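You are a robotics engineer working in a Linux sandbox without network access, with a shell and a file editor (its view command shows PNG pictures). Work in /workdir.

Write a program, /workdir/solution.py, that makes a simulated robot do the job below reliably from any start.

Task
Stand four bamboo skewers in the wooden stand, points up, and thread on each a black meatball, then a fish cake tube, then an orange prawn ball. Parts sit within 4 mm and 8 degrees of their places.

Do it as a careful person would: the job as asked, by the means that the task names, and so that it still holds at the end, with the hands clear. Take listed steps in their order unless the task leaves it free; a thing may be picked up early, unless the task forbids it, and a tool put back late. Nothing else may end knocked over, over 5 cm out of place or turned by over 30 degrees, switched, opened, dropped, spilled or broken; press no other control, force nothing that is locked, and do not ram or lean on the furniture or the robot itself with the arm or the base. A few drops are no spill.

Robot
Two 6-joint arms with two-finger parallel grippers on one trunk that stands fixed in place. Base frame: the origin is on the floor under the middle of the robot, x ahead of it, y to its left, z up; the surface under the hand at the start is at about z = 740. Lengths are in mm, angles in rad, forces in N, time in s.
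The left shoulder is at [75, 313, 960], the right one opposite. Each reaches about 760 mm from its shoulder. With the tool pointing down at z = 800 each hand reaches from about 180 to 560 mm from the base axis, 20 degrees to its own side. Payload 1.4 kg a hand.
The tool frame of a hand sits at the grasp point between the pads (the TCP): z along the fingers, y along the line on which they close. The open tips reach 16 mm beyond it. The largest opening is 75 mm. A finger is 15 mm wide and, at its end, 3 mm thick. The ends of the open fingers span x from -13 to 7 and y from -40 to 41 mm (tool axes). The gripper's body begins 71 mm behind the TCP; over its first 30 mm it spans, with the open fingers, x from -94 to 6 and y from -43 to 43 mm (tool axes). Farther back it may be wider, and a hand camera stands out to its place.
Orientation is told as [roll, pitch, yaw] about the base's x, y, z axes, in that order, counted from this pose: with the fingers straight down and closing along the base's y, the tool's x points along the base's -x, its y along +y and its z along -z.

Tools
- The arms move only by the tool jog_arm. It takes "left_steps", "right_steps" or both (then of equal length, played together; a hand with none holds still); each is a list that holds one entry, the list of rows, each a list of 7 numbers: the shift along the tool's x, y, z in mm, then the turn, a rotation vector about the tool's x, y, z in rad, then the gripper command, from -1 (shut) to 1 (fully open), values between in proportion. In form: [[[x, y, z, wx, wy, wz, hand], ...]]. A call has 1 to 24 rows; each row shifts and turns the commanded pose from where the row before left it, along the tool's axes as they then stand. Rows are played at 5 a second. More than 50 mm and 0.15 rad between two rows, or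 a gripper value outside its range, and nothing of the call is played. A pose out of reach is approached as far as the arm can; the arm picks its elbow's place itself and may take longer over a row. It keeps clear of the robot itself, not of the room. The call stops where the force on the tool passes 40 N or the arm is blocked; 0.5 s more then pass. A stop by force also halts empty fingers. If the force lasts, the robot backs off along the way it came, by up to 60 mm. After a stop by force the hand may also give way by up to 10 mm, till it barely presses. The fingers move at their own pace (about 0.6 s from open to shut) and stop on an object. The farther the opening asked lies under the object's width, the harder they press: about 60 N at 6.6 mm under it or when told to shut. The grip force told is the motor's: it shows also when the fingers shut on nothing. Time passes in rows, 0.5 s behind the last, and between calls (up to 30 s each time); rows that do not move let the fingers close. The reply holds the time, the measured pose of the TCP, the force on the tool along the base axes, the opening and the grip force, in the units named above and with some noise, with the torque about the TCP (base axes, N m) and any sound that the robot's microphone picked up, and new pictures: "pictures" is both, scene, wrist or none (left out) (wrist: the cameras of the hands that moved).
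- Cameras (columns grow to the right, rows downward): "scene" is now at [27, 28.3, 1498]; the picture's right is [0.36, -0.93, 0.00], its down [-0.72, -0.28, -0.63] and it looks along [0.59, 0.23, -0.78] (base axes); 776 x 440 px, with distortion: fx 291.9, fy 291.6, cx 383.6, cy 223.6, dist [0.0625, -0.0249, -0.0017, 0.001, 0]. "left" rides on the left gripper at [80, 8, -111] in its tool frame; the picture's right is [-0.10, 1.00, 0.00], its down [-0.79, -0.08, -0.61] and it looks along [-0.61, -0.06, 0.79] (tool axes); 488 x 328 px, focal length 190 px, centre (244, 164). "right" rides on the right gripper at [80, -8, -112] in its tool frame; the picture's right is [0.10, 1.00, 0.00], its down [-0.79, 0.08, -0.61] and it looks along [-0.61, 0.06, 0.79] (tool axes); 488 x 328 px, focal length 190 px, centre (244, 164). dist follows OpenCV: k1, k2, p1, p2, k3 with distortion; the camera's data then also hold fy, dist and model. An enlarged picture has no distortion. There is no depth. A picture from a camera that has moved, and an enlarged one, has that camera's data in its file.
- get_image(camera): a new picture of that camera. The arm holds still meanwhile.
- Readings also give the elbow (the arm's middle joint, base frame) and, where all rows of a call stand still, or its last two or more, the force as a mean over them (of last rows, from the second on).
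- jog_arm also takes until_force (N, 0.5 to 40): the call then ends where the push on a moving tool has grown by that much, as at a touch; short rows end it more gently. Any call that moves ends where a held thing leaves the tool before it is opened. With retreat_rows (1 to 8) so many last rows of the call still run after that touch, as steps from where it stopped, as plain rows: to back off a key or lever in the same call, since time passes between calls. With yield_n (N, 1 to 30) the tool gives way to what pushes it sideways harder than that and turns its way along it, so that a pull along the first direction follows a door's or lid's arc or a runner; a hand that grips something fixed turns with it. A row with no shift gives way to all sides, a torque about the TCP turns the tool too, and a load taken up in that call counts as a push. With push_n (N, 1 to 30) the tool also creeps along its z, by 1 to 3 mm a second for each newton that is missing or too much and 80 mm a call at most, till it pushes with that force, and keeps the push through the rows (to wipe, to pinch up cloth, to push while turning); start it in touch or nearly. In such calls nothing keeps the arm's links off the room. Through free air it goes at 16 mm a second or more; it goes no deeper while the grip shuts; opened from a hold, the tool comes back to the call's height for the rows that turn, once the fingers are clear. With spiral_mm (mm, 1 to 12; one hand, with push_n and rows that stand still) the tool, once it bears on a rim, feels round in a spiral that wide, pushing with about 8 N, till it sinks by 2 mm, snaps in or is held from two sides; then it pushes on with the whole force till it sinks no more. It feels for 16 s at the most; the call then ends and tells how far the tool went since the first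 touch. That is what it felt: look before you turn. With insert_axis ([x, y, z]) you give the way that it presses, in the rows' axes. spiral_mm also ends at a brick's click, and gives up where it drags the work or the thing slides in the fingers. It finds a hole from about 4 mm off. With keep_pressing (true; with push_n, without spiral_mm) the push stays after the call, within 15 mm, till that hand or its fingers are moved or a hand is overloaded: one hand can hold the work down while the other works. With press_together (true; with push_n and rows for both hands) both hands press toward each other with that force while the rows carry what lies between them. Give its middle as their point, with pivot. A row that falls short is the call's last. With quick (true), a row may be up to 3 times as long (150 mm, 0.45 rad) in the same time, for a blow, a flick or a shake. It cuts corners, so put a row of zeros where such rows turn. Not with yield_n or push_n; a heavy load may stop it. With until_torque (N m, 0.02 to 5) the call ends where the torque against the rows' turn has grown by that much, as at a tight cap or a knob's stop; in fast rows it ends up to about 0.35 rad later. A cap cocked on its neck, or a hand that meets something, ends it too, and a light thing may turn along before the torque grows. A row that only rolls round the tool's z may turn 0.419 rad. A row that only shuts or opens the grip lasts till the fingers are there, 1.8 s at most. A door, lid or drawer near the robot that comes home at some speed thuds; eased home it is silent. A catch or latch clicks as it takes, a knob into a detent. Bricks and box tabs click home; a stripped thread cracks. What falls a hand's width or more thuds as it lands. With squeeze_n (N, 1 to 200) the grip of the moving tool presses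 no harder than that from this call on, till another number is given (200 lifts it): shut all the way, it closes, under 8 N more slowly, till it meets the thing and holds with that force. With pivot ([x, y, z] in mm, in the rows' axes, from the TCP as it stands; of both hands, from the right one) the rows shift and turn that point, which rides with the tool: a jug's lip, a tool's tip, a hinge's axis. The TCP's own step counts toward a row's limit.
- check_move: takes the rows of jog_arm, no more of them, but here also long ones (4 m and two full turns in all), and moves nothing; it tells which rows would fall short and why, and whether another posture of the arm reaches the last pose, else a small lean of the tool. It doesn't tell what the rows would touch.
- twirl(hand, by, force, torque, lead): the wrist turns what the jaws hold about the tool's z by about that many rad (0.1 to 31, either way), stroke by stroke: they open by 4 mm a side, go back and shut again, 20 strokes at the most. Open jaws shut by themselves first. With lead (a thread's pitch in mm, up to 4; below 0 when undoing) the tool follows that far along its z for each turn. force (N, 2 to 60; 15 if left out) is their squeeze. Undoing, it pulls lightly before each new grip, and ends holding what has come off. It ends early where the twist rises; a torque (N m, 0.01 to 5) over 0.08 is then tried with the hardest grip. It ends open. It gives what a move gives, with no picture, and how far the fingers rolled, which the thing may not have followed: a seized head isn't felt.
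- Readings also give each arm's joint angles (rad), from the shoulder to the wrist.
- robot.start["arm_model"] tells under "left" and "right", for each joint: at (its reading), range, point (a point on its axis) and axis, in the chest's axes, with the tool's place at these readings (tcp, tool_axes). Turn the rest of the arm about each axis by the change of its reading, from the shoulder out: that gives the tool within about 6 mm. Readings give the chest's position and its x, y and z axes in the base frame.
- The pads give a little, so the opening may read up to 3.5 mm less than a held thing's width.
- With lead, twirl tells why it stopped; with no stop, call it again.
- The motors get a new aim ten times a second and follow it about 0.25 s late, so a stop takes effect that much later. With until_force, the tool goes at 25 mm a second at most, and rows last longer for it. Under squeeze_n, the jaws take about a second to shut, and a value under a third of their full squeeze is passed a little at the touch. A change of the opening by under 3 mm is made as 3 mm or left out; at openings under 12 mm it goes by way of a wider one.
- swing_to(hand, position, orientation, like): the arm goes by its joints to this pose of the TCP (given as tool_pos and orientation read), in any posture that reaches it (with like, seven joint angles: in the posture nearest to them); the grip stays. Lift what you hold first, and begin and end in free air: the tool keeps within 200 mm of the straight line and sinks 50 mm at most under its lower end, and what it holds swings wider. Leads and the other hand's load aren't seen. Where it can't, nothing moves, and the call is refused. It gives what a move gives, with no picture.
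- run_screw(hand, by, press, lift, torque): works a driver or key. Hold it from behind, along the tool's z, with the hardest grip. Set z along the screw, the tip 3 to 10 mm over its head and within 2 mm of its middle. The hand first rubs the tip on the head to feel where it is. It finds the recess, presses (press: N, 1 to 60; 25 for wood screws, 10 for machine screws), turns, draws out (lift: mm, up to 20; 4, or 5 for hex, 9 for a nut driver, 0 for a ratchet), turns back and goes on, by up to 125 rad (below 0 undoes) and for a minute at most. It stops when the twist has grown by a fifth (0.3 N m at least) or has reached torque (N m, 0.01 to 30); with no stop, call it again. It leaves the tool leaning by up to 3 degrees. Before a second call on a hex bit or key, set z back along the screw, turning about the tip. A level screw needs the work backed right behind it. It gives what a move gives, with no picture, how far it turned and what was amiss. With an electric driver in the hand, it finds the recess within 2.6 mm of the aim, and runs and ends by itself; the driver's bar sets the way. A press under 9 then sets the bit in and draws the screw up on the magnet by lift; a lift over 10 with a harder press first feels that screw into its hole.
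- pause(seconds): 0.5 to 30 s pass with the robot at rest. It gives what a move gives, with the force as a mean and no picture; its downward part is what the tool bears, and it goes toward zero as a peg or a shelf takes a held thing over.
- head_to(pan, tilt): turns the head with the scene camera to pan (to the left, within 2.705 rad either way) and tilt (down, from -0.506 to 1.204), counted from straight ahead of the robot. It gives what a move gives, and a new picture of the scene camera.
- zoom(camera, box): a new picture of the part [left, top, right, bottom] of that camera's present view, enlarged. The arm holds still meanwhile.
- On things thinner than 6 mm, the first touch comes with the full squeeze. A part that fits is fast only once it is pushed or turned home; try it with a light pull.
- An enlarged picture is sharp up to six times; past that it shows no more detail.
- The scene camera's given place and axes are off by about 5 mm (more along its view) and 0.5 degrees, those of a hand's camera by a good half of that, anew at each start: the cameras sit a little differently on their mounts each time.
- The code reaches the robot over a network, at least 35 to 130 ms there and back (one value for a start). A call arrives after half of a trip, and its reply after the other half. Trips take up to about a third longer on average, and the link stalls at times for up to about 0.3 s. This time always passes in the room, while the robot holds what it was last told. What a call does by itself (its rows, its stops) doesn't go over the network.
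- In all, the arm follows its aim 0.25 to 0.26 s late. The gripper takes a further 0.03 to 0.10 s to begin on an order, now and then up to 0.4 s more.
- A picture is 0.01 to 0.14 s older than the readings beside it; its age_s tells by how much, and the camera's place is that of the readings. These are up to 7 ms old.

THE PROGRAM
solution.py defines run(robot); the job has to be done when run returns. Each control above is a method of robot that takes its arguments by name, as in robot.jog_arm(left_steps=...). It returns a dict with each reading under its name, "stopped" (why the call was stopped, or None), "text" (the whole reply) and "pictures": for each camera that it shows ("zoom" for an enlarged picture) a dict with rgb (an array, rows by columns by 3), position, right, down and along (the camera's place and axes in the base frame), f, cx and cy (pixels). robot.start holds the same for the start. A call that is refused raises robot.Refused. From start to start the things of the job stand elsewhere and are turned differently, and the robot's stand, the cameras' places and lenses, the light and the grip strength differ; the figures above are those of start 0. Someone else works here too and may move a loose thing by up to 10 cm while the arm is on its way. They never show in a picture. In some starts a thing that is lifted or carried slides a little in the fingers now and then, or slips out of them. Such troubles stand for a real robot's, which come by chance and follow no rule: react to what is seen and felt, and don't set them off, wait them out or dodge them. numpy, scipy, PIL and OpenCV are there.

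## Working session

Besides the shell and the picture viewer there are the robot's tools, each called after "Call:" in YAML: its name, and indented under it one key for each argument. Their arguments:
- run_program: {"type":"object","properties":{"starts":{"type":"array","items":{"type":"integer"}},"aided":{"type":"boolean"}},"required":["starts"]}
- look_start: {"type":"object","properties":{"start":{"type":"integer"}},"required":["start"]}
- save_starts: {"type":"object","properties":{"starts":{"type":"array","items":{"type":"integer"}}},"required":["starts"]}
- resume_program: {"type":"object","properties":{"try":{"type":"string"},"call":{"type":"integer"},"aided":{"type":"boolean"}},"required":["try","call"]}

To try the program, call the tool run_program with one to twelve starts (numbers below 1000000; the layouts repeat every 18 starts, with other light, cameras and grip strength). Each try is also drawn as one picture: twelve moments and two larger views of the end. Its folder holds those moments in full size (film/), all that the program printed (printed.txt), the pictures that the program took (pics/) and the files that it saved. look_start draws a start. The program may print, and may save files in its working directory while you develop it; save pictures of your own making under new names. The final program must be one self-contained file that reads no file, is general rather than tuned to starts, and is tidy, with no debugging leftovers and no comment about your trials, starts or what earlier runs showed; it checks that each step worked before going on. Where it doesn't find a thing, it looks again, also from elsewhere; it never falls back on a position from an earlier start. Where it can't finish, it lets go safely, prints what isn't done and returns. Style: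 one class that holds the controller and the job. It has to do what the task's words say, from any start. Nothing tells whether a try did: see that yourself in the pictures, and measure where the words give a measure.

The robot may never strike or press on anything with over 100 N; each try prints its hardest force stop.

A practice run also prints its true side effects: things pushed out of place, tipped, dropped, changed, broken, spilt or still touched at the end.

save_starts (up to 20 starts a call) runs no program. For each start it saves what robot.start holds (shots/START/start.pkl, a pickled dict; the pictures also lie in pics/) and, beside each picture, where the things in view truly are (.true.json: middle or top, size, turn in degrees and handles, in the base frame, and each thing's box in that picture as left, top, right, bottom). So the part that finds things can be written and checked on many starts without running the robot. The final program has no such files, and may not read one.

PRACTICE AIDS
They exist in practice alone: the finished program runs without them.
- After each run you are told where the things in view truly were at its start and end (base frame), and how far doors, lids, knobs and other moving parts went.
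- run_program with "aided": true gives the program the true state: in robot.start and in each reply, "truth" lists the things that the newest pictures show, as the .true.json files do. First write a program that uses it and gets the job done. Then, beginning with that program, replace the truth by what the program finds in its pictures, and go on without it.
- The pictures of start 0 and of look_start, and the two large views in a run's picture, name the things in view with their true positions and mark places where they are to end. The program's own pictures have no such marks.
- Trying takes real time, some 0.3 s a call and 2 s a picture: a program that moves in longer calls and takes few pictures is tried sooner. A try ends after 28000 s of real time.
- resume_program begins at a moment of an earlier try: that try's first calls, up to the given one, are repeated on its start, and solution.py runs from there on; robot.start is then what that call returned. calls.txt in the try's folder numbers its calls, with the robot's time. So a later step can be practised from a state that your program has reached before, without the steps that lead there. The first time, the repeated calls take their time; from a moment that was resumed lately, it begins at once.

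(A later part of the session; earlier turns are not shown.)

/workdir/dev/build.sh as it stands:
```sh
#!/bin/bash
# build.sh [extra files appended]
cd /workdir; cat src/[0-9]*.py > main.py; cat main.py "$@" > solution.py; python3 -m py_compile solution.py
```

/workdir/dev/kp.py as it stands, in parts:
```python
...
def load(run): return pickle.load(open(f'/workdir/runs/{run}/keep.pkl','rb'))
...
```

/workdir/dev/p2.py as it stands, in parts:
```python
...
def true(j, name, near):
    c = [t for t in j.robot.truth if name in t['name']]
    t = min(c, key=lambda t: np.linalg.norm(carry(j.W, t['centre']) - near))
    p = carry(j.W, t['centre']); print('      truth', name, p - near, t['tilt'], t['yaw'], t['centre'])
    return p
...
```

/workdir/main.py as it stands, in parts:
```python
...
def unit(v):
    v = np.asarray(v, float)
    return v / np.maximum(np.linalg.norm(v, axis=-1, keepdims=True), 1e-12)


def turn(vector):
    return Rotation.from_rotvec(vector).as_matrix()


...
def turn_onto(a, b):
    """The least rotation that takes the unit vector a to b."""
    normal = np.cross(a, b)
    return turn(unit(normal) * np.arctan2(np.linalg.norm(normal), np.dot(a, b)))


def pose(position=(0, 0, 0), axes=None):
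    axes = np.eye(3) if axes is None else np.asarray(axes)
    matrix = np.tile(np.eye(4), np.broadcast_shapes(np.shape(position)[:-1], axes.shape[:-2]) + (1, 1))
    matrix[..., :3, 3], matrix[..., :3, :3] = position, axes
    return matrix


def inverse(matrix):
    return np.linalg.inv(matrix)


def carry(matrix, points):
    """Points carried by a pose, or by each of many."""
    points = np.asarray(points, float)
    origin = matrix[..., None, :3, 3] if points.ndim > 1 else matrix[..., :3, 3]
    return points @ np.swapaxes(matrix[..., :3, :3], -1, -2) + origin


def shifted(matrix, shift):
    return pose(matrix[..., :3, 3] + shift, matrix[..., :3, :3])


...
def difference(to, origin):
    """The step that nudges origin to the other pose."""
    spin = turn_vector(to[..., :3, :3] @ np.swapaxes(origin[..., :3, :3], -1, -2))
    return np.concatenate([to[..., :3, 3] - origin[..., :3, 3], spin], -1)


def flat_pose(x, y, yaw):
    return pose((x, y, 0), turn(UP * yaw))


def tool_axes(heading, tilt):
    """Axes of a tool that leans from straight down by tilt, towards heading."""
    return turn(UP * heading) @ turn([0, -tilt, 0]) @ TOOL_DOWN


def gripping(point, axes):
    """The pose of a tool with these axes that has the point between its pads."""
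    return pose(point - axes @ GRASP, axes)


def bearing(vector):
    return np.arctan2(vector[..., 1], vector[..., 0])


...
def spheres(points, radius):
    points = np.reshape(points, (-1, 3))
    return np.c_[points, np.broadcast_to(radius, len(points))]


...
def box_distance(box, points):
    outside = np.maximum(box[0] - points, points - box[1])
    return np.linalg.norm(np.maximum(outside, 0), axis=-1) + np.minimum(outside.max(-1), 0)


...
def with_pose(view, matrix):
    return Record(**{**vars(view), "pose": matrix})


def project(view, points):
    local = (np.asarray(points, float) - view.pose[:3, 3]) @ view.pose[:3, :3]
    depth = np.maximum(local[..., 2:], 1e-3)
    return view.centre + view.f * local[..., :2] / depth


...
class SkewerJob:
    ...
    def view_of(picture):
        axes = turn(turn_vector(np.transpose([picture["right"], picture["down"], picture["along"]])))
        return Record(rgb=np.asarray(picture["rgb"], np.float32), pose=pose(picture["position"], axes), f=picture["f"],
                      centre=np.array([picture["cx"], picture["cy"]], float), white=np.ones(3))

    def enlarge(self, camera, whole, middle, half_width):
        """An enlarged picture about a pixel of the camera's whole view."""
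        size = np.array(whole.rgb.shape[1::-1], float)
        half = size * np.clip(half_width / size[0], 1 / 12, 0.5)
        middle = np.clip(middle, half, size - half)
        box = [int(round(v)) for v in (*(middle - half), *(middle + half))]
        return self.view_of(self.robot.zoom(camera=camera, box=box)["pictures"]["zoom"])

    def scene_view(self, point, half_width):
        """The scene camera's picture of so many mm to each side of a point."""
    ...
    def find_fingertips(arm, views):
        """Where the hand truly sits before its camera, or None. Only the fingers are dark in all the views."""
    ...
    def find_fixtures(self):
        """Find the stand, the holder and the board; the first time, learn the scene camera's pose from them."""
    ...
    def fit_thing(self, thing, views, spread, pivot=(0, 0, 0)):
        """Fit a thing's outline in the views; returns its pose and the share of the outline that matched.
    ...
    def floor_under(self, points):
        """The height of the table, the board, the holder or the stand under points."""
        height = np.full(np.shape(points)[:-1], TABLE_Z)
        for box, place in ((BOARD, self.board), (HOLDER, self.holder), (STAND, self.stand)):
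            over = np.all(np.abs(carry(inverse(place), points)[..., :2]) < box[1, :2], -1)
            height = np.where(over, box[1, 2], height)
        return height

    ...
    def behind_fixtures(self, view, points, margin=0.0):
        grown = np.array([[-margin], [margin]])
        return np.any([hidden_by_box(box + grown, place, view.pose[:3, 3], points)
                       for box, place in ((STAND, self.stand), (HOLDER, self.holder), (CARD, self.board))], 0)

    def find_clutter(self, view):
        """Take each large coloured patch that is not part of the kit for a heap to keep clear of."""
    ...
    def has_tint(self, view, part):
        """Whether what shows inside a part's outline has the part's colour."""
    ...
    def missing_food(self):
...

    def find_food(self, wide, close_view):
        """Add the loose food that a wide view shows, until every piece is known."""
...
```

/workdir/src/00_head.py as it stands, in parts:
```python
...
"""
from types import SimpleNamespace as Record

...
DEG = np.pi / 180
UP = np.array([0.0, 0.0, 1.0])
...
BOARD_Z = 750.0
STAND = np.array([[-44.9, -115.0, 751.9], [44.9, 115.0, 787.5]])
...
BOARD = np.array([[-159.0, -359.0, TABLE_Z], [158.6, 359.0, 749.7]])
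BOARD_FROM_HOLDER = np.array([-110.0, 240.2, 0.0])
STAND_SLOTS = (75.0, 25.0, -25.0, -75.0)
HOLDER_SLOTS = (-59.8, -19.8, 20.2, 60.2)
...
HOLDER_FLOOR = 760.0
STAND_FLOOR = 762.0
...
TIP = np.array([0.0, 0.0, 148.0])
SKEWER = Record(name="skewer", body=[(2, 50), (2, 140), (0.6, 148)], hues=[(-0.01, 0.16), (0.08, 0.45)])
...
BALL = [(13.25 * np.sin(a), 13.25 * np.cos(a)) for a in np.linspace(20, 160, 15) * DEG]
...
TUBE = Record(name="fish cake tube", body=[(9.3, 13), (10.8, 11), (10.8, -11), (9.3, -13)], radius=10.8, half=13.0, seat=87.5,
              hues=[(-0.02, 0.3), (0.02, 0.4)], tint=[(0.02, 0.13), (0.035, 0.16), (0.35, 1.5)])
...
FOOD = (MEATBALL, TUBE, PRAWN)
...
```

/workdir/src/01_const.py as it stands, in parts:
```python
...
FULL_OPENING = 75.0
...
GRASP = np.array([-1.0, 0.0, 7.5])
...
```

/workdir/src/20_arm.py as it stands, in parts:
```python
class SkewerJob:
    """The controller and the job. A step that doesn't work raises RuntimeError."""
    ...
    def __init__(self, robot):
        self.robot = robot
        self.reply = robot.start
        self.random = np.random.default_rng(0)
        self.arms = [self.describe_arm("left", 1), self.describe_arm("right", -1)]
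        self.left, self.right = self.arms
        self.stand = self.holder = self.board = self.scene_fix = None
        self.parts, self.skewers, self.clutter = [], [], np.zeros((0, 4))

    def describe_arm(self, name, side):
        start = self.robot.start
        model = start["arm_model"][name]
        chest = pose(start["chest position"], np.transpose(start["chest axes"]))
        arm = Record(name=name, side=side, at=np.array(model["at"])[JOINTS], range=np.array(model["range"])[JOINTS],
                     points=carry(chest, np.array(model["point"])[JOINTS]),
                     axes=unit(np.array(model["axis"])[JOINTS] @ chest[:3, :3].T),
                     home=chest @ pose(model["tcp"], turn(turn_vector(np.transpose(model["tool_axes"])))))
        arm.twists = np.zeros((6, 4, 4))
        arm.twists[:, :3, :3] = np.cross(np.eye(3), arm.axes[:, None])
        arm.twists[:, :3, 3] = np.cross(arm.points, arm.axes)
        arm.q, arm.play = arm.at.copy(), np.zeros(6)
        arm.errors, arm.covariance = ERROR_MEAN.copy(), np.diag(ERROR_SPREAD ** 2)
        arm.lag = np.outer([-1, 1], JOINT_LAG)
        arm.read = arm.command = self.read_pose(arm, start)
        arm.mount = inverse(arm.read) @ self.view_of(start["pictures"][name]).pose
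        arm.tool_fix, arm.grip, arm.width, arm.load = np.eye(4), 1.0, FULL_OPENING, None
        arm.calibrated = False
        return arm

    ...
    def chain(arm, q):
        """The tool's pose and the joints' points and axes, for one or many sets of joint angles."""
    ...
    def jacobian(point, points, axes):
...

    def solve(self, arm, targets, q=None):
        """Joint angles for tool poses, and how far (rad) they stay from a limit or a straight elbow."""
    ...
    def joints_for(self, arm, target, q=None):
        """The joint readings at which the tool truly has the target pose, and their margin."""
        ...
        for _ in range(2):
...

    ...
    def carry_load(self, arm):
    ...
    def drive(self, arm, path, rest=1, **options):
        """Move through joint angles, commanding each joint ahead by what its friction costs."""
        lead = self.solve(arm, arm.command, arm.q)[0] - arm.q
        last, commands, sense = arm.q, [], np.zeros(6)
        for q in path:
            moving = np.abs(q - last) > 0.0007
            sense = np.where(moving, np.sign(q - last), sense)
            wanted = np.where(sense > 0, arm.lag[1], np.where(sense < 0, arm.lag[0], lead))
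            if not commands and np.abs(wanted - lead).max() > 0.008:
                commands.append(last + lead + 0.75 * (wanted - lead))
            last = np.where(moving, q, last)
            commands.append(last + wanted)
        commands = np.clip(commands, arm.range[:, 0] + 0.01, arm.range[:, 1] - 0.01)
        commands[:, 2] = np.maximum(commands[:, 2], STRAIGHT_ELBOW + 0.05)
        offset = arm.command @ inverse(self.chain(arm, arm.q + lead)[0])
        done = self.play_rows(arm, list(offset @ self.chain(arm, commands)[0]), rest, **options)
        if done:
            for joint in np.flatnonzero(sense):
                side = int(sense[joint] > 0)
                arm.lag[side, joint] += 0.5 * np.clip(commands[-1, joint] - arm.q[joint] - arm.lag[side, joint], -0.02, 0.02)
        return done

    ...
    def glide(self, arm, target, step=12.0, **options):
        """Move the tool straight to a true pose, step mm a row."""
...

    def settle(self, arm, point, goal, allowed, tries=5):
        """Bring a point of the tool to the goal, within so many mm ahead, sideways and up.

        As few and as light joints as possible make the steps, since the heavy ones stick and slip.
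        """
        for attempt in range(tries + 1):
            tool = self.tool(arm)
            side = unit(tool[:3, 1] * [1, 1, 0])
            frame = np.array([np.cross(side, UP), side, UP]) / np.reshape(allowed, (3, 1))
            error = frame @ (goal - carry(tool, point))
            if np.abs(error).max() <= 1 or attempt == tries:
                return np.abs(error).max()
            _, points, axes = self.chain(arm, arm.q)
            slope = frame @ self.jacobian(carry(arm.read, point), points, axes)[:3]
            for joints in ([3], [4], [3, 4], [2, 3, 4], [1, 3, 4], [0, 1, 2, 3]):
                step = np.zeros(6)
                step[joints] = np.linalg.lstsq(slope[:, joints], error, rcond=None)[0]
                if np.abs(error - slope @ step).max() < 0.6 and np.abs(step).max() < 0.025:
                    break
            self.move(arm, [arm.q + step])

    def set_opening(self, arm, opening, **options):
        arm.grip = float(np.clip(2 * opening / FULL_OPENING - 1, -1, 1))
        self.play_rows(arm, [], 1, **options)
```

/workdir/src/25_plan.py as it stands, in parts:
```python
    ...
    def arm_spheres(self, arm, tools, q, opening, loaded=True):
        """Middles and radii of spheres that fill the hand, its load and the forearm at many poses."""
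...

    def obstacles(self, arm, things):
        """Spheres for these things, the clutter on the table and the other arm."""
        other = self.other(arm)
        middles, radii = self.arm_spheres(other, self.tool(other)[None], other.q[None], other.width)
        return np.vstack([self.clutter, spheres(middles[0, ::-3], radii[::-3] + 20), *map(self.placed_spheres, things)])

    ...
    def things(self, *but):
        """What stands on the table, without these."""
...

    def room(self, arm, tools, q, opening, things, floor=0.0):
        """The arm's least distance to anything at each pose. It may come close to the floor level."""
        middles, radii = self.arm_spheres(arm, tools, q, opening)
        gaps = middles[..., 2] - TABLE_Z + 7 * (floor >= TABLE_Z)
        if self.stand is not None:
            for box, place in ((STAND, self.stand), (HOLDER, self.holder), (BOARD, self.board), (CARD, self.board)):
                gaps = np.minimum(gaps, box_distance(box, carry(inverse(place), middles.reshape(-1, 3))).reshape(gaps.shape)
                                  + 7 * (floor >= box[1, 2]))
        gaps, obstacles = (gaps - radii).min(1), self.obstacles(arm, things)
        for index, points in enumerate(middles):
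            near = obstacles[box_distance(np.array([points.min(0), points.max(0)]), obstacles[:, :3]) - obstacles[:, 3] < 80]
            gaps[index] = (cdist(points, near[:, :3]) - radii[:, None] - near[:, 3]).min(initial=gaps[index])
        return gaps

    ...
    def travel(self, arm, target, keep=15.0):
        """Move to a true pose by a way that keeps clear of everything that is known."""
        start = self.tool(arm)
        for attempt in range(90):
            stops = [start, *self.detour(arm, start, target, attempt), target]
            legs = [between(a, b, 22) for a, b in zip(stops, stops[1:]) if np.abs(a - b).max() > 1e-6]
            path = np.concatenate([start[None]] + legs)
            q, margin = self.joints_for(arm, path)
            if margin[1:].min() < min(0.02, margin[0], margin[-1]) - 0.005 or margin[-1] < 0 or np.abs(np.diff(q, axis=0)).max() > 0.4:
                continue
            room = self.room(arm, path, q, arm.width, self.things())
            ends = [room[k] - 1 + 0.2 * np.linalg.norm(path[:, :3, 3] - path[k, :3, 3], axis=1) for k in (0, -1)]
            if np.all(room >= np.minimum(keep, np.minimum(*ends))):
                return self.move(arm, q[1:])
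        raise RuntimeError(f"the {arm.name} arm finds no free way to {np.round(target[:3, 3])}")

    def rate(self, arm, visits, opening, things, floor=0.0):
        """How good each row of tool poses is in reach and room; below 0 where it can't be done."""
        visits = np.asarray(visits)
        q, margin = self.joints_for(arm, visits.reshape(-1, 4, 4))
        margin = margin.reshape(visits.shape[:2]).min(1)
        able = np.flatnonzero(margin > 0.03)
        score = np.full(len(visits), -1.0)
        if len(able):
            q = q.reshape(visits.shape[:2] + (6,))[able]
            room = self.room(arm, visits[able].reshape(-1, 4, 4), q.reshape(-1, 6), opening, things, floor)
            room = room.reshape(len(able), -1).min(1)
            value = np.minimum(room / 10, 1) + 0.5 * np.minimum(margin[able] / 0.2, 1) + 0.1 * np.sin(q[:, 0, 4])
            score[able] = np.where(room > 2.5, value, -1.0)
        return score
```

```bash
cd /workdir && python3 - <<'EOF'
s=open('src/20_arm.py').read()
a=s.index('    def settle('); b=s.index('    def set_opening')
s=s[:a]+'''    def joint_motions(self, arm, point):
        """How a point of the tool moves with each joint, in columns."""
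        return self.jacobian(carry(arm.read, point), *self.chain(arm, arm.q)[1:])[:3]

    def settle(self, arm, point, goal, allowed, way=UP, tries=6):
        """Bring a point of the tool to the goal, within so many mm ahead, sideways and up along the way.

        As few and as light joints as possible make the steps, since the heavy ones stick and slip.
        Returns whether it got there.
        """
        for attempt in range(tries + 1):
            tool = self.tool(arm)
            side = unit(tool[:3, 1] * [1, 1, 0])
            frame = inverse(np.transpose([np.cross(side, UP), side, way / way[2]]) * allowed)
            error = frame @ (goal - carry(tool, point))
            if np.abs(error).max() <= 1 or attempt == tries:
                return np.abs(error).max() <= 1
            slope = frame @ self.joint_motions(arm, point)
            for joints in ([3], [4], [3, 4], [1], [1, 3, 4], [2, 3, 4], [0, 1, 2, 3]):
                step = np.zeros(6)
                step[joints] = np.linalg.lstsq(slope[:, joints], error, rcond=None)[0]
                if np.abs(error - slope @ step).max() < 0.6 and np.abs(step).max() < 0.025:
                    break
            self.move(arm, [arm.q + step])

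    def enter(self, arm, point, goal, depth, allowed):
        """Lower a point of the tool through the goal by the shoulder alone, whose arc is true to a hair.

        Returns whether the point could be lined up for it.
        """
        arc = self.joint_motions(arm, point)[:, 1]
        if not self.settle(arm, point, goal + 3.5 * arc / arc[2], (allowed, allowed, 1.5), arc):
            return False
        for _ in range(3):
            way_left = carry(self.tool(arm), point)[2] - goal[2] + depth
            if way_left > 0.3 * depth:
                self.move(arm, arm.q - np.outer([0.5, 1], np.eye(6)[1] * min(way_left, depth + 4) / arc[2]))
        return True

'''+s[b:]
s=s.replace("        arm.calibrated = False\n","        arm.calibrated, arm.watch, arm.way_out = False, None, None\n")
s=s.replace('''                arm.lag[side, joint] += 0.5 * np.clip(commands[-1, joint] - arm.q[joint] - arm.lag[side, joint], -0.02, 0.02)
''','''                arm.lag[side, joint] += 0.5 * np.clip(commands[-1, joint] - arm.q[joint] - arm.lag[side, joint], -0.02, 0.02)
''')
s=s.replace("        self.parts, self.skewers, self.clutter = [], [], np.zeros((0, 4))\n","        self.parts, self.skewers, self.clutter = [], [], np.zeros((0, 4))\n        self.busy = self.right\n")
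open('src/20_arm.py','w').write(s)

s=open('src/25_plan.py').read()
s=s.replace('''    def obstacles(self, arm, things):
        """Spheres for these things, the clutter on the table and the other arm."""
        other = self.other(arm)
        middles, radii = self.arm_spheres(other, self.tool(other)[None], other.q[None], other.width)
''','''    def obstacles(self, arm, things, planning):
        """Spheres for these things, the clutter and the other arm, which in a plan is where it will watch from."""
        other = self.other(arm)
        tool = other.watch if planning else self.tool(other)
        middles, radii = self.arm_spheres(other, tool[None], self.solve(other, tool[None])[0], other.width)
''')
s=s.replace("def room(self, arm, tools, q, opening, things, floor=0.0):","def room(self, arm, tools, q, opening, obstacles, floor=0.0):")
s=s.replace("        gaps, obstacles = (gaps - radii).min(1), self.obstacles(arm, things)\n","        gaps = (gaps - radii).min(1)\n")
s=s.replace("        start = self.tool(arm)\n        for attempt","        start, obstacles = self.tool(arm), self.obstacles(arm, self.things(), planning=False)\n        for attempt")
s=s.replace("room = self.room(arm, path, q, arm.width, self.things())","room = self.room(arm, path, q, arm.width, obstacles)")
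a=s.index('    def rate(')
s=s[:a]+'''    def best_of(self, arm, visits, opening, things, floor=0.0):
        """The score and index of the row of tool poses that is best in reach and room; 0 if none can be done."""
        visits = np.asarray(visits)
        q, margin = self.joints_for(arm, visits.reshape(-1, 4, 4))
        margin = margin.reshape(visits.shape[:2]).min(1)
        able = np.flatnonzero(margin > 0.03)
        if not len(able):
            return 0.0, 0
        q = q.reshape(visits.shape[:2] + (6,))[able]
        obstacles = self.obstacles(arm, things, planning=True)
        room = self.room(arm, visits[able].reshape(-1, 4, 4), q.reshape(-1, 6), opening, obstacles, floor)
        room = room.reshape(len(able), -1).min(1)
        score = (np.minimum(room / 10, 1) + 0.5 * np.minimum(margin[able] / 0.2, 1) + 0.1 * np.sin(q[:, 0, 4])) * (room > 2.5)
        return score.max(), able[score.argmax()]
'''
open('src/25_plan.py','w').write(s)
EOF
cat >> src/01_const.py <<'EOF'

# Rows of swing and tilt (degrees), distance from the stand's middle, and height.
CALIBRATION_POSES = ((0, 15, 110, 960), (0, 40, 130, 900), (-20, 25, 90, 900), (25, 30, 90, 890),
                     (0, 48, 70, 880), (0, 10, 100, 870))
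THREADING_TILTS = np.arange(15, 61, 5) * DEG
ALL_TILTS = np.arange(-30, 56, 5) * DEG
SKEWER_GRIP = np.array([0.0, 0.0, 88.0])
SKEWER_OPENING = 16.0
FOOD_OPENING = 39.0
SKEWER_SQUEEZE = 15.0
FOOD_SQUEEZE = 4.0
LEAN_PIVOT = np.array([0.0, 0.0, 12.0])
LEAN_SPREAD = np.diag([0.6, 0.6, 0.8, 2 * DEG, 2 * DEG, 1 * DEG])
EOF
cat > src/50_ready.py <<'EOF'

    def slots(self):
        return [self.stand @ pose([0, y, STAND_FLOOR]) for y in STAND_SLOTS]

    def holder_slots(self):
        return [self.holder @ pose([0, y, HOLDER_FLOOR]) for y in HOLDER_SLOTS]

    def standing(self):
        return [skewer for skewer in self.skewers if skewer.slot is not None]

    def food_on(self, skewer):
        return [part for part in self.parts if part.skewer is skewer]

    def loose_food(self):
        return [part for part in self.parts if part.skewer is None]

    def measure_skewer(self, skewer, views, slot):
        """Find how a skewer leans in a slot, and move its food along. Returns whether the views show it."""
        before, skewer.pose = skewer.pose, slot
        place, share = self.fit_thing(skewer, views, LEAN_SPREAD, LEAN_PIVOT)
        skewer.pose = place if share > 0.45 else before
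        for part in self.food_on(skewer):
            part.pose = skewer.pose @ pose(part.kind.seat * UP)
        return share > 0.45

    def find_threaded(self, skewer, kind, views):
        """The part of this kind that the views show in its seat on a skewer, or None."""
        part = Record(kind=kind, skewer=skewer, views=[], pose=skewer.pose @ pose(kind.seat * UP))
        part.pose, share = self.fit_thing(part, views, np.diag([1.5, 1.5, 1.2, 0, 0, 0]))
        return part if share > 0.4 and any(self.has_tint(view, part) for view in views) else None

    def find_skewers(self):
        """Add the skewers that stand in the stand, with their food, and those in the holder."""
        view = self.scene_view(carry(self.stand, [0, 0, 835]), 160)
        for index, slot in enumerate(self.slots()):
            skewer = Record(kind=SKEWER, pose=slot, slot=index)
            for kind in FOOD[::-1]:
                part = self.find_threaded(skewer, kind, [view])
                self.parts += [part] * (part is not None)
            if self.measure_skewer(skewer, [view], slot) or self.food_on(skewer):
                self.skewers.append(skewer)
        view = self.scene_view(carry(self.holder, [0, 0, 835]), 160)
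        for slot in self.holder_slots():
            skewer = Record(kind=SKEWER, pose=slot, slot=None)
            if len(self.skewers) < len(STAND_SLOTS) and self.measure_skewer(skewer, [view], slot):
                self.skewers.append(skewer)

    def survey(self):
        """Move the arms aside and find everything anew but what they hold."""
        self.park()
        self.find_fixtures()
        loads = [arm.load for arm in self.arms if arm.load is not None]
        self.skewers = [thing for thing in loads if thing.kind is SKEWER]
        self.parts = [thing for thing in loads if thing.kind is not SKEWER]
        for arm in self.arms:
            arm.watch = self.facing_stand(-55 * DEG * arm.side, 45 * DEG, 265, 985)
        wide = self.scene_view(carry(self.board, [-50, 0, BOARD_Z]), 600)
        self.find_clutter(wide)
        self.find_skewers()
        self.find_food(wide, self.scene_view)
        for arm in self.arms:
            if self.missing_food() and arm.calibrated and arm.load is None:
                self.watch(arm)
                self.find_food(arm.whole, partial(self.look_closely, arm))

    # ------------------------------------------------------------------ getting ready

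    def facing_stand(self, heading, tilt, distance, height):
        return pose(carry(self.stand, height * UP) - distance * turn(UP * heading)[:, 0], tool_axes(heading, tilt))

    def is_at(self, arm, target):
        return np.linalg.norm(difference(self.tool(arm), target) * [1, 1, 1, 200, 200, 200]) < 20

    def park(self):
        for arm in (self.busy, self.other(self.busy)):
            target = pose([250, 470 * arm.side, 1000], tool_axes(28 * DEG * arm.side, 0))
            if not self.is_at(arm, target):
                self.travel(arm, target)

    def watch(self, arm):
        """Bring an arm to where its camera sees the stand from the side."""
        if self.is_at(arm, arm.watch):
            return
        self.travel(arm, arm.watch)
        self.set_opening(arm, FULL_OPENING)
        if not self.look(arm):
            raise RuntimeError(f"the {arm.name} camera doesn't find the stand where it was")

    def calibrate(self, arm):
        """Learn an arm's errors, and where its fingers are, from several views of the stand."""
        self.park()
        self.busy = arm
        self.set_opening(arm, FULL_OPENING)
        ahead, matches, close_views = bearing(self.stand[:3, 3] - arm.points[0]), 0, []
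        for swing, tilt, distance, height in CALIBRATION_POSES:
            target = self.facing_stand(ahead + swing * arm.side * DEG, tilt * DEG, distance, height + 70 * bool(self.standing()))
            if self.best_of(arm, [[target]], FULL_OPENING, self.things())[0] > 0:
                self.travel(arm, shifted(target, max(960 - height, 0) * UP * (matches == 0)))
                matches += self.look(arm)
                close_views.append(self.enlarge(arm.name, arm.whole, project(with_pose(arm.whole, arm.mount), np.zeros(3)), 80))
        tool_fix = self.find_fingertips(arm, close_views) if matches >= 3 else None
        if tool_fix is None:
            raise RuntimeError(f"the {arm.name} hand couldn't be located in its pictures")
        arm.tool_fix, arm.calibrated = tool_fix, True
EOF
cat > src/60_handle.py <<'EOF'

    # ------------------------------------------------------------------ gripping and letting go

    def approach(self, arm, thing, point, axes, way_in):
        """Travel to where the hand comes at a point of a thing from, with the other arm watching."""
        self.watch(self.other(arm))
        self.busy = arm
        target = gripping(carry(thing.pose, point) + way_in, axes)
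        opening = SKEWER_OPENING if thing.kind is SKEWER else FOOD_OPENING
        if abs(arm.width - opening) > 3:
            self.set_opening(arm, opening)
        self.travel(arm, target)
        arm.way_out = target

    def sight(self, arm, thing, point):
        """Find a thing anew in the hand's own picture, so that the two agree. Returns the picture."""
        self.look(arm)
        if thing.kind is SKEWER:
            view = self.look_closely(arm, carry(thing.pose, point), 80)
            place, share = self.fit_thing(thing, [view], np.diag([1.5, 1.5, 1.0, 1.5 * DEG, 1.5 * DEG, 0]), LEAN_PIVOT)
        else:
            view = self.look_closely(arm, thing.pose[:3, 3], 35)
            place, share = self.fit_thing(thing, [view], np.diag([2.0, 2.0, 1.5, 0, 0, 0]))
        if share < 0.5:
            raise RuntimeError(f"the {thing.kind.name} is no longer where it was seen")
        thing.pose = place
        return view

    def close_on(self, arm, thing, point, axes):
        """Bring the pads about a point of a thing, and grip it gently."""
        self.glide(arm, gripping(carry(thing.pose, point) + 3 * UP, axes))
        self.sight(arm, thing, point)
        if not self.settle(arm, GRASP, carry(thing.pose, point), (2.0, 0.7, 2.0)):
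            raise RuntimeError(f"the {arm.name} hand didn't come to rest at the {thing.kind.name}")
        hold = inverse(self.tool(arm)) @ thing.pose
        if thing.kind is SKEWER:
            self.set_opening(arm, 0, squeeze_n=SKEWER_SQUEEZE)
        else:
            self.set_opening(arm, 2 * thing.kind.radius - 4.5, squeeze_n=FOOD_SQUEEZE)
        axes = hold[:3, :3] if thing.kind.body is BALL else turn_onto(hold[:3, 2], unit(hold[:3, 2] * [1, 0, 1])) @ hold[:3, :3]
        arm.load, arm.hold = thing, pose(carry(hold, point) * [1, 0, 1] - axes @ point, axes)
        self.carry_load(arm)

    def let_go(self, arm):
        self.set_opening(arm, SKEWER_OPENING if arm.load.kind is SKEWER else FOOD_OPENING)
        arm.load = None

    def draw_back(self, arm):
        """Leave a tight spot by the way that the hand came in."""
        way_out, arm.way_out = arm.way_out, None
        if way_out is not None:
            self.glide(arm, way_out, 8)

    def close_views(self, arm, point, half_width):
        """A point as the arm's own camera and that of the watching arm see it."""
        self.look(arm)
        return [self.look_closely(eye, point, half_width) for eye in (arm, self.other(arm))]

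    def measure_load(self, arm, views):
        """Find how the load sits between the fingers. Returns by how many mm its middle has moved in them."""
        thing, axes = arm.load, self.tool(arm)[:3, :3]
        spread = np.zeros((6, 6))
        spread[:3, :3] = axes * [2.0, 0.8, 2.0]
        if thing.kind is SKEWER:
            spread[3:, 3:] = np.transpose([axes[:, 1] * 3, np.cross(axes[:, 1], thing.pose[:3, 2]), thing.pose[:3, 2] * 3]) * DEG
        elif thing.kind is TUBE:
            spread[3:, 3] = axes[:, 1] * 5 * DEG
        pivot = carry(inverse(arm.hold), GRASP)
        place, share = self.fit_thing(thing, views, spread, pivot)
        if share < 0.7:
            place, share = max((place, share), self.fit_thing(thing, views, 3 * spread, pivot), key=lambda fit: fit[1])
        if share < 0.45:
            raise RuntimeError(f"the {thing.kind.name} doesn't show in the {arm.name} hand")
        moved = np.linalg.norm(place[:3, 3] - thing.pose[:3, 3])
        thing.pose, arm.hold = place, inverse(self.tool(arm)) @ place
        return moved

    def check_load(self, arm):
        half_width = 110 if arm.load.kind is SKEWER else 35
        middle = carry(arm.load.pose, TIP / 2 if arm.load.kind is SKEWER else np.zeros(3))
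        self.measure_load(arm, [self.look_closely(arm, middle, half_width)])

    # ------------------------------------------------------------------ skewers

    def free_slots(self):
        taken = [skewer.slot for skewer in self.standing()]
        return [(index, slot) for index, slot in enumerate(self.slots()) if index not in taken]

    @staticmethod
    def slot_visits(slot, hold):
        """Tool poses with a skewer over a slot and in it, and after letting go."""
        inside = slot @ inverse(hold)
        return [shifted(inside, 42 * UP), inside, shifted(inside, 40 * unit(inside[:3, 0] * [1, 1, 0]))]

    def fetch_skewer(self):
        """Draw a skewer from the holder with a grip that suits a free slot."""
        for (_, slot), skewer, arm in product(self.free_slots(), self.skewers, (self.right, self.left)):
            if skewer.slot is not None:
                continue
            grips = [tool_axes(heading, tilt) for heading in np.arange(-50, 61, 5) * DEG for tilt in np.arange(30, 56, 5) * DEG]
            holds = [inverse(gripping(carry(skewer.pose, SKEWER_GRIP), axes)) @ skewer.pose for axes in grips]
            visits = [self.slot_visits(slot, hold) + self.slot_visits(skewer.pose, hold) for hold in holds]
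            score, best = self.best_of(arm, visits, SKEWER_OPENING, self.things(skewer))
            if score > 0:
                break
        else:
            raise RuntimeError("no further skewer is within reach")
        axes = grips[best]
        self.approach(arm, skewer, SKEWER_GRIP, axes, 40 * unit(axes[:, 0] * [1, 1, 0]))
        self.sight(arm, skewer, SKEWER_GRIP)
        self.close_on(arm, skewer, SKEWER_GRIP, axes)
        arm.way_out = shifted(self.tool(arm), 42 * UP)
        self.draw_back(arm)
        self.check_load(arm)

    def insert_skewer(self, arm, slot):
        """Stand the held skewer in a slot and let go of it."""
        skewer = arm.load
        self.watch(self.other(arm))
        self.travel(arm, shifted(slot, 50 * UP) @ inverse(arm.hold))
        rim = slot[:3, 3] + (STAND[1, 2] - STAND_FLOOR) * UP
        for _ in range(6):
            arm.way_out = shifted(slot, 36 * UP) @ inverse(arm.hold)
            self.glide(arm, arm.way_out, 7)
            self.measure_load(arm, self.close_views(arm, carry(skewer.pose, TIP / 2), 115))
            if np.linalg.norm(difference(skewer.pose, slot)[3:]) > 2.5 * DEG or not self.enter(arm, arm.hold[:3, 3], rim, 6, 0.35):
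                continue
            self.measure_load(arm, self.close_views(arm, carry(skewer.pose, TIP / 2), 115))
            if skewer.pose[2, 3] < rim[2] - 2.5 and np.linalg.norm((skewer.pose[:3, 3] - rim)[:2]) < 3:
                break
        else:
            raise RuntimeError("the skewer didn't go into its slot")
        for height in (11, 2):
            self.glide(arm, shifted(slot, height * UP) @ inverse(arm.hold), 4)
        self.settle(arm, carry(arm.hold, SKEWER_GRIP), carry(slot, SKEWER_GRIP) + 1.5 * UP, (0.6, 0.6, 2.0))
        self.let_go(arm)
        skewer.pose, arm.way_out = slot, self.slot_visits(slot, arm.hold)[-1]
        self.draw_back(arm)
        if not self.measure_skewer(skewer, self.close_views(arm, carry(slot, TIP / 2), 115), slot):
            raise RuntimeError("the skewer doesn't show in its slot")

    def stand_skewer(self, arm):
        for index, slot in self.free_slots():
            turns = [slot, slot @ pose(axes=turn(np.pi * UP))]
            score, best = self.best_of(arm, [self.slot_visits(turned, arm.hold)[:2] for turned in turns], SKEWER_OPENING, self.things())
            if score > 0:
                skewer = arm.load
                self.insert_skewer(arm, turns[best])
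                skewer.slot = index
                return
        raise RuntimeError("no free slot is within reach with the skewer as it is held")

    # ------------------------------------------------------------------ food

    @staticmethod
    def way_in(axes):
        return 45 * UP + 15 * np.cross(UP, axes[:, 1])

    @staticmethod
    def headings(arm, point):
        return bearing(point - arm.points[0]) + np.arange(-84, 85, 12) * DEG

    @staticmethod
    def is_upright(part):
        return abs(part.pose[2, 2]) > np.cos(10 * DEG)

    @staticmethod
    def upright_tilt(axis):
        """The tool's tilt at which a held axis, given in the tool frame, is upright."""
        return (np.arctan2(axis[0], axis[2]) + 75 * DEG) % np.pi - 75 * DEG

    def best_grip(self, arm, part, tilt, things):
        """The score and tool axes of the best grip across a part's hole at this tilt."""
        centre = part.pose[:3, 3] + 1.5 * UP
        headings = self.headings(arm, centre) if self.is_upright(part) else bearing(part.pose[:3, 2]) + np.array([0, np.pi])
        grips = [tool_axes(heading, tilt) for heading in headings]
        visits = [[gripping(centre + shift, axes) for shift in (0, self.way_in(axes))] for axes in grips]
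        score, best = self.best_of(arm, visits, FOOD_OPENING, things, centre[2] - 10)
        return score, grips[best]

    def best_threading(self, arm, skewer, tilt, things):
        """The score and tool axes of the best way to thread on a skewer at this tilt."""
        tip = carry(skewer.pose, TIP)
        grips = [tool_axes(heading, tilt) for heading in self.headings(arm, tip)[3:-3]]
        visits = [[gripping(tip + height * UP, axes) for height in (38, -42)] for axes in grips]
        score, best = self.best_of(arm, visits, FOOD_OPENING, things)
        return score, grips[best]

    def rests_flat(self, part):
        """Whether a part stands upright, and not propped against the board's edge."""
        gap = box_distance(BOARD, carry(inverse(self.board), part.pose[:3, 3]))
        return self.is_upright(part) and (part.pose[2, 3] > BOARD_Z + 8 or gap > part.kind.radius + 2)

    def plan_threading(self, part, skewers):
        """The score, arm and tool axes of the best grip from which a part can go on any of these skewers."""
        best = 0.0, None, None
        around = self.things(part) + [skewer for skewer in skewers if all(skewer is not known for known in self.skewers)]
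        for arm, tilt in product(self.arms, THREADING_TILTS if self.rests_flat(part) else []):
            score, axes = self.best_grip(arm, part, tilt, around)
            for skewer in skewers if score > 0 else []:
                beside = [thing for thing in around if thing is not skewer and getattr(thing, "skewer", None) is not skewer]
                score = min(score, self.best_threading(arm, skewer, tilt, beside)[0])
            score *= 1 - 0.2 * abs(tilt - 35 * DEG) + 0.1 * (arm is self.busy)
            best = max(best, (score, arm, axes), key=lambda plan: plan[0])
        return best

    def plan_moving(self, part):
        """The score, arm and tool axes of the best grip for setting a part down upright elsewhere."""
        best = 0.0, None, None
        for arm, tilt in product(self.arms, ALL_TILTS):
            score, axes = self.best_grip(arm, part, tilt, self.things(part))
            needed = self.upright_tilt(part.pose[:3, 2] @ axes)
            score *= np.exp(-max(abs(needed - 15 * DEG) - 30 * DEG, 0) / (15 * DEG))
            best = max(best, (score, arm, axes), key=lambda plan: plan[0])
        return best

    def fetch_food(self, arm, part, axes, skewer):
        """Pick a part up for a skewer, or for setting it down again if that is None.

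        If a closer look shows its hole to lie otherwise than thought, it is left for a new plan.
        """
        point = 1.5 * part.pose[2, :3]
        self.approach(arm, part, point, axes, self.way_in(axes))
        axis = part.pose[:3, 2]
        self.orient(part, self.sight(arm, part, point))
        if abs(axis @ part.pose[:3, 2]) > np.cos(15 * DEG) or len(part.views) > 4:
            self.close_on(arm, part, 1.5 * part.pose[2, :3], axes)
            arm.bound_for = None if skewer is None else skewer.slot
            self.draw_back(arm)
            self.check_load(arm)
        arm.way_out = None

    def free_spots(self, arm):
        """Level places, the handiest first, with nothing near them."""
        spots = carry(self.board, np.mgrid[-260:100:20, -400:401:20, 0:1].reshape(3, -1).T)
        spots[:, 2] = self.floor_under(spots)
        rings = spots[:, None] + 32 * np.array([turn(UP * angle)[:, 0] for angle in np.arange(8) * np.pi / 4])
        free = np.all(self.floor_under(rings) == spots[:, 2:], 1) & (spots[:, 2] <= BOARD_Z)
        balls = np.vstack([self.clutter, *map(self.placed_spheres, self.things())])
        free &= np.all(cdist(spots, balls[:, :3]) - balls[:, 3] > 45, 1)
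        free &= ~self.behind_fixtures(self.scene, spots, 25)
        spots = spots[free]
        cost = np.abs(np.linalg.norm((spots - arm.points[0])[:, :2], axis=1) - 430)
        return spots[np.argsort(cost + 0.3 * np.linalg.norm(spots - self.stand[:3, 3], axis=1))]

    def plan_setting_down(self, arm):
        """Where the held part can be set down, upright if it can, and the tool's pose for it."""
        part, needed = arm.load, self.upright_tilt(arm.hold[:3, 2])
        tilts = sorted([needed, *ALL_TILTS], key=lambda tilt: abs(tilt - needed) + 9 * (abs(tilt - 12 * DEG) > 45 * DEG))
        for tilt, spot in product(tilts[:8], self.free_spots(arm)[:90:3]):
            placed = Record(kind=part.kind, pose=pose(spot + part.kind.half * UP))
            score, axes = self.best_grip(arm, placed, tilt, self.things())
            if score > 0.8 and self.plan_threading(placed, self.skewers_to_be())[0] > 0.7:
                return pose(placed.pose[:3, 3] + UP - axes @ arm.hold[:3, 3], axes)
        raise RuntimeError(f"there is no place to set the {part.kind.name} down")

    def skewers_to_be(self):
        return self.standing() + [Record(kind=SKEWER, pose=slot, slot=index) for index, slot in self.free_slots()]

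    def set_down(self, arm):
        """Set the held part down where it can be picked up for threading."""
        target = self.plan_setting_down(arm)
        self.watch(self.other(arm))
        self.travel(arm, shifted(target, self.way_in(target[:3, :3])))
        arm.way_out = self.tool(arm)
        self.look(arm)
        self.check_load(arm)
        self.glide(arm, shifted(target, 5 * UP), 8)
        centre = arm.load.pose[:3, 3]
        rest = np.r_[centre[:2], self.floor_under(centre) + arm.load.kind.half + 0.5]
        self.settle(arm, arm.hold[:3, 3], rest, (4, 4, 1.0), tries=3)
        self.let_go(arm)
        self.draw_back(arm)

    def carrying(self, arm, centre, axis, axes):
        """The tool's pose, with axes near these, at which the held part has this centre and axis."""
        held = axes @ arm.hold[:3, 2]
        axes = turn_onto(held * np.sign(held @ axis), axis) @ axes
        return pose(centre - axes @ arm.hold[:3, 3], axes)

    def sight_threading(self, arm, skewer):
        """Find the held part and the skewer in the same pictures. Returns the part's centre in the skewer's frame."""
        views = self.close_views(arm, carry(skewer.pose, TIP) - 5 * UP, 70)
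        self.measure_load(arm, views)
        if not self.measure_skewer(skewer, views, self.slots()[skewer.slot]):
            raise RuntimeError("the skewer is no longer where it was seen")
        return carry(inverse(skewer.pose), arm.load.pose[:3, 3]) - TIP

    def thread(self, arm, skewer):
        """Slip the held part over a skewer's point and let it slide to its seat. Returns whether it went on."""
        part, slot = arm.load, self.slots()[skewer.slot]
        kind = part.kind
        score, axes = self.best_threading(arm, skewer, self.upright_tilt(arm.hold[:3, 2]), self.things(skewer, *self.food_on(skewer)))
        if score == 0:
            return False
        self.watch(self.other(arm))
        self.travel(arm, self.carrying(arm, carry(skewer.pose, TIP) + 38 * UP, UP, axes))
        for _ in range(3):
            arm.way_out = self.carrying(arm, carry(skewer.pose, TIP) + 23 * UP, UP, axes)
            self.glide(arm, arm.way_out, 7)
            self.sight_threading(arm, skewer)
            if abs(part.pose[2, 2]) < np.cos(6 * DEG):
                continue
            mouth = carry(arm.hold, -kind.half * np.sign(part.pose[2, 2]) * UP)
            if not self.enter(arm, mouth, carry(skewer.pose, TIP), 11, 0.6):
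                continue
            centre = self.sight_threading(arm, skewer)
            if np.linalg.norm(centre[:2]) < 4 and centre[2] < kind.half - 6:
                break
        else:
            self.draw_back(arm)
            return False
        lowest = max(kind.seat + 1.5, TIP[2] - 42)
        for share in (0.4, 0.7, 1.0):
            height = TIP[2] + (lowest - TIP[2]) * share
            centre = carry(skewer.pose, height * UP) * (1 - share) + carry(slot, height * UP) * share
            self.glide(arm, self.carrying(arm, centre, UP, axes), 4)
        self.settle(arm, arm.hold[:3, 3], carry(slot, lowest * UP), (0.6, 0.6, 2.0))
        self.let_go(arm)
        self.parts = [other for other in self.parts if other is not part]
        arm.way_out = shifted(self.tool(arm), 65 * UP)
        self.draw_back(arm)
        views = self.close_views(arm, carry(slot, 95 * UP), 90)
        self.measure_skewer(skewer, views, slot)
        threaded = self.find_threaded(skewer, kind, views)
        if threaded is None:
            raise RuntimeError(f"the {kind.name} doesn't show in its seat")
        self.parts.append(threaded)
        return True
EOF
cat > src/70_job.py <<'EOF'

    # ------------------------------------------------------------------ the job

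    def deliver(self, arm):
        """Bring what an arm holds to its place."""
        if arm.load.kind is SKEWER:
            self.stand_skewer(arm)
            return
        skewers = [skewer for skewer in self.standing()
                   if skewer.slot == arm.bound_for and len(self.food_on(skewer)) == FOOD.index(arm.load.kind)]
        if not skewers or not self.thread(arm, skewers[0]):
            self.set_down(arm)
            self.survey()

    def move_aside(self, parts):
        """Pick up the first of these parts that can be gripped, to set it down elsewhere. Returns whether one could."""
        for part in parts:
            score, arm, axes = self.plan_moving(part)
            if score > 0:
                self.fetch_food(arm, part, axes, None)
                return True
        return False

    def fetch_next_food(self, skewer):
        kind = FOOD[len(self.food_on(skewer))]
        parts = [part for part in self.loose_food() if part.kind is kind]
        if not parts:
            raise RuntimeError(f"no further {kind.name} was found")
        plans = [self.plan_threading(part, [skewer]) + (part,) for part in parts]
        score, arm, axes, part = max(plans, key=lambda plan: plan[0])
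        if score > 0:
            self.fetch_food(arm, part, axes, skewer)
            return
        gaps = cdist([other.pose[:3, 3] for other in self.loose_food()], [part.pose[:3, 3] for part in parts]).min(1)
        if not self.move_aside([self.loose_food()[k] for k in np.argsort(gaps) if gaps[k] < 120]):
            raise RuntimeError(f"no further {kind.name} is within reach")

    def do_next_step(self):
        """Do the next step of the job. Returns whether there was one."""
        holding = [arm for arm in self.arms if arm.load is not None]
        waiting = sorted(self.standing(), key=lambda skewer: (len(self.food_on(skewer)), skewer.slot))
        if not (self.left.calibrated and self.right.calibrated):
            self.calibrate(self.right if self.left.calibrated else self.left)
        elif holding:
            self.deliver(holding[0])
        elif self.free_slots():
            awkward = (part for part in self.loose_food() if not waiting and self.plan_threading(part, self.skewers_to_be())[0] < 0.5)
            if not self.move_aside(awkward):
                self.fetch_skewer()
        elif len(self.food_on(waiting[0])) < len(FOOD):
            self.fetch_next_food(waiting[0])
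        else:
            return False
        return True

    def recover(self):
        """Back out of a step that failed, and see whether the hands still hold anything."""
        for arm in self.arms:
            self.draw_back(arm)
            if arm.load is not None:
                try:
                    self.check_load(arm)
                except RuntimeError:
                    arm.load = None

    def run(self):
        troubles, surveyed = 0, False
        while troubles < 12:
            try:
                if not surveyed:
                    self.recover()
                    self.survey()
                    surveyed = True
                if not self.do_next_step():
                    break
            except (RuntimeError, self.robot.Refused) as trouble:
                print(f"Looking again, as {trouble}.")
                troubles, surveyed = troubles + 1, False
        self.park()


def run(robot):
    SkewerJob(robot).run()
EOF
python3 - <<'EOF'
s=open('/workdir/src/00_head.py').read()
s=s.replace("from types import","from functools import partial\nfrom itertools import product\nfrom types import")
open('/workdir/src/00_head.py','w').write(s)
EOF
dev/build.sh
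cat > dev/kinsim.py <<'EOF'
"""planning-only simulation on the true layouts"""
exec(open('/workdir/dev/kp.py').read())
import json,glob,traceback
def truth_of(s):
    T={}
    for f in glob.glob(f'/workdir/shots/{s}/pics/*.true.json'):
        d=json.load(open(f)); d=d if isinstance(d,list) else d.get('things',d)
        for t in d: T[(t['name'],tuple(t.get('centre',t.get('middle'))))]=t
    return list(T.values())
class Sim(SkewerJob):
    def __init__(s,start):
        class R: Refused=KeyError
        R.start=pickle.load(open(f'/workdir/shots/{start}/start.pkl','rb'));super().__init__(R());s.T=truth_of(start);s.log=[];s.first=True
        s.scene=s.view_of(R.start['pictures']['scene'])
    def move(s,arm,q,**k):
        arm.q=np.array(q[-1]);arm.read=arm.command=s.chain(arm,arm.q)[0];s.carry_load(arm)
    def set_opening(s,arm,o,**k): arm.width=o
    def look(s,arm): return True
    def look_closely(s,*a): return None
    def sight(s,*a): return None
    def orient(s,*a): pass
    def measure_load(s,*a): return 0
    def measure_skewer(s,*a): return True
    def find_threaded(s,sk,kind,v): return Record(kind=kind,skewer=sk,views=[],pose=sk.pose@pose(kind.seat*UP))
    def calibrate(s,arm): arm.calibrated=True
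    def fetch_food(s,arm,part,axes,sk):
        s.log.append('%s%s%s(%d,%d)'%('' if sk else 'MOVE ',arm.name[0].upper(),part.kind.name[0],bearing(-np.cross(UP,axes[:,1]))/DEG,s.upright_tilt(UP@axes)/DEG+.5));super().fetch_food(arm,part,axes,sk)
    def set_down(s,arm):
        p=arm.load;super().set_down(arm);l=np.arccos(abs(p.pose[2,2]))/DEG;s.log.append('down(%d,%d,lean %d)'%(*p.pose[:2,3],l))
        if l<18: p.pose[:3,:3]=np.eye(3)
    def survey(s):
        s.park()
        if not s.first: return
        s.first=False
        ys=[t['centre'][1] for t in s.T if 'bamboo' in t['name']]
        y0=min((-40,60,110),key=lambda y:sum(min(abs(v-y+d) for d in (180,220,260,300)) for v in ys)) if ys else s.y0
        s.stand=flat_pose(477,y0,0);s.board=flat_pose(552,y0,0);s.holder=s.board@pose(-BOARD_FROM_HOLDER)
        for a in s.arms: a.watch=s.facing_stand(-55*DEG*a.side,45*DEG,265,985)
        s.skewers=[Record(kind=SKEWER,pose=p,slot=None) for p in s.holder_slots()]
        s.clutter=spheres([[x,y0+y,780] for x in (330,380,430) for y in (490,560)],85)
        for t in s.T:
            for k in FOOD:
                if k.name in t['name']:
                    ax=turn(UP*s.random.uniform(0,6.3))@turn([0,t['tilt']*DEG*(18<t['tilt']<170),0])
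                    s.parts.append(Record(kind=k,pose=pose(t['centre'],ax),skewer=None,views=[]))
        s.log.append('y0 %d n %d'%(y0,len(s.parts)))
if __name__=='__main__':
  for st in map(int,sys.argv[1:]):
    j=Sim(st);t0=time.time();j.survey()
    try:
        n=0
        while j.do_next_step() and n<60: n+=1
    except RuntimeError as e: j.log.append('ERR '+str(e))
    print(st,'%.0fs'%(time.time()-t0),' '.join(j.log),flush=True)
EOF
head -c 600 shots/0/pics/*scene.true.json; timeout 550 python3 dev/kinsim.py 0
```

```text
{"time_s": 0.0, "things": [{"name": "bamboo skewer", "centre": [662.0, -70.0, 834.0], "size": [11.0, 4.0, 148.0], "yaw": -90.0, "tilt": 0, "foot_top_z": [760.0, 908.0]}, {"name": "pierced meatball", "centre": [543.0, 436.0, 762.0], "size": [27.0, 26.0, 25.0], "yaw": -56.0, "tilt": 0, "foot_top_z": [750.0, 775.0], "box": [320, 211, 329, 220]}, {"name": "fish cake tube", "centre": [655.0, 237.0, 763.0], "size": [22.0, 21.0, 26.0], "yaw": -42.0, "tilt": 0, "foot_top_z": [750.0, 776.0], "box": [389, 204, 396, 213]}, {"name": "pierced prawn ball", "centre": [369.0, -72.0, 752.0], "size": [27.0, 26.0 27s y0 110 n 12 MOVE Rp(5,20) down(313,49,lean 0) ERR no free slot is within reach with the skewer as it is held
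```

```bash
cd /workdir && python3 - <<'EOF'
s=open('src/25_plan.py').read()
s=s.replace('''    def room(self, arm, tools, q, opening, obstacles, floor=0.0):
        """The arm's least distance to anything at each pose. It may come close to the floor level."""
        middles, radii = self.arm_spheres(arm, tools, q, opening)
''','''    def room(self, middles, radii, obstacles, floor=0.0):
        """The least distance of an arm's spheres to anything, at each pose. They may come close to the floor level."""
''')
s=s.replace("room = self.room(arm, path, q, arm.width, obstacles)","room = self.room(*self.arm_spheres(arm, path, q, arm.width), obstacles)")
s=s.replace('''        obstacles = self.obstacles(arm, things, planning=True)
        room = self.room(arm, visits[able].reshape(-1, 4, 4), q.reshape(-1, 6), opening, obstacles, floor)
        room = room.reshape(len(able), -1).min(1)
''','''        hand = self.arm_spheres(arm, visits[able].reshape(-1, 4, 4), q.reshape(-1, 6), opening, loaded=False)
        room = self.room(*hand, self.obstacles(arm, things, planning=True), floor).reshape(len(able), -1).min(1)
''')
open('src/25_plan.py','w').write(s)
EOF
dev/build.sh; cat > /tmp/t19.py <<'EOF'
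import sys;sys.path.insert(0,'/workdir/dev')
from kinsim import *
j=Sim(0);j.survey()
G=j.skewers_to_be()
for a in j.arms:
    for t in THREADING_TILTS: print(a.name,round(t/DEG),np.array([j.best_threading(a,g,t,[x for x in G if x is not g])[0] for g in G]),'|',np.array([j.best_grip(a,p,t,j.things(p)+G)[0] for p in j.parts]))
print([tuple(map(int,p.pose[:2,3])) for p in j.parts])
EOF
python3 /tmp/t19.py
```

```text
left 15 [1.6  1.6  1.6  1.43] | [ 1.6   0.   -0.    1.6   1.6  -0.    1.6   0.    1.31  1.6   0.    0.99]
left 20 [1.6 1.6 1.6 1.6] | [ 1.6   0.   -0.    1.6   1.6  -0.    1.6   0.    1.35  1.6   1.5   0.87]
left 25 [1.6 1.6 1.6 1.6] | [ 1.6   1.3   0.87  1.6   1.6  -0.    1.6   1.6   1.4   1.6   1.6  -0.  ]
left 30 [1.6 1.6 1.6 1.6] | [ 1.6   1.6   0.87  1.6   1.6  -0.    1.6   1.6   1.39  1.6   1.6  -0.  ]
left 35 [1.6 1.6 1.6 1.6] | [ 1.6   1.6   0.83  1.6   1.6  -0.    1.6   1.6   1.36  1.6   1.6  -0.  ]
left 40 [1.6 1.6 1.6 1.6] | [ 1.6   1.6  -0.    1.6   1.6   0.91  1.59  1.6   1.35  1.6   1.6  -0.  ]
left 45 [1.6  1.6  1.6  1.59] | [ 1.6   1.6  -0.    1.6   1.6   1.27  1.58  1.6   1.35  1.6   1.6  -0.  ]
left 50 [1.6  1.6  1.6  1.59] | [ 1.6   1.6   0.88  1.6   1.6   1.27  1.57  1.6   1.36  1.6   1.6  -0.  ]
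left 55 [1.6  1.6  1.6  1.59] | [ 1.27  1.27  0.97  1.6   1.57  1.13  1.1   1.26  1.12  1.6   1.59 -0.  ]
left 60 [1.6 1.6 1.6 1.6] | [-0.   -0.   -0.   -0.   -0.   -0.   -0.   -0.   -0.   -0.    0.87 -0.  ]
right 15 [0. 0. 0. 0.] | [0.   0.   1.6  0.   0.   1.6  0.   0.   1.3  0.   0.   0.93]
right 20 [0. 0. 0. 0.] | [0.   0.   1.6  0.   0.   1.6  0.   0.   1.34 0.   0.   0.99]
right 25 [0.  0.  0.  1.6] | [0.   0.   1.6  0.   0.   1.6  0.   0.   1.39 0.   0.   0.95]
right 30 [0.   0.   0.76 1.6 ] | [0.   0.   1.6  0.   0.   1.6  0.   0.   1.37 0.   0.   0.92]
right 35 [0.   0.   1.45 1.6 ] | [0.   0.   1.6  0.   0.   1.6  0.   0.   1.35 0.   0.   0.9 ]
right 40 [0.   1.17 1.59 1.6 ] | [ 0.    0.    1.59  0.    0.    1.6  -0.    0.    1.33  0.    0.    0.9 ]
right 45 [-0.    1.55  1.59  1.6 ] | [0.   0.   1.59 0.   0.   1.6  1.25 0.   1.33 0.   0.   0.91]
right 50 [1.25 1.59 1.59 1.6 ] | [0.   0.   1.59 0.   0.   1.6  1.6  0.   1.34 0.   0.   0.94]
right 55 [1.58 1.58 1.59 1.6 ] | [0.   0.   1.16 0.   0.   1.16 1.16 0.   1.13 0.   0.   0.99]
right 60 [1.58 1.58 1.59 1.6 ] | [ 0.  0. -0.  0.  0. -0. -0.  0. -0.  0.  0. -0.]
[(543, 436), (655, 237), (369, -72), (445, 402), (554, 374), (363, -125), (308, 303), (628, 182), (375, 99), (513, 306), (612, 448), (379, -19)]
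```

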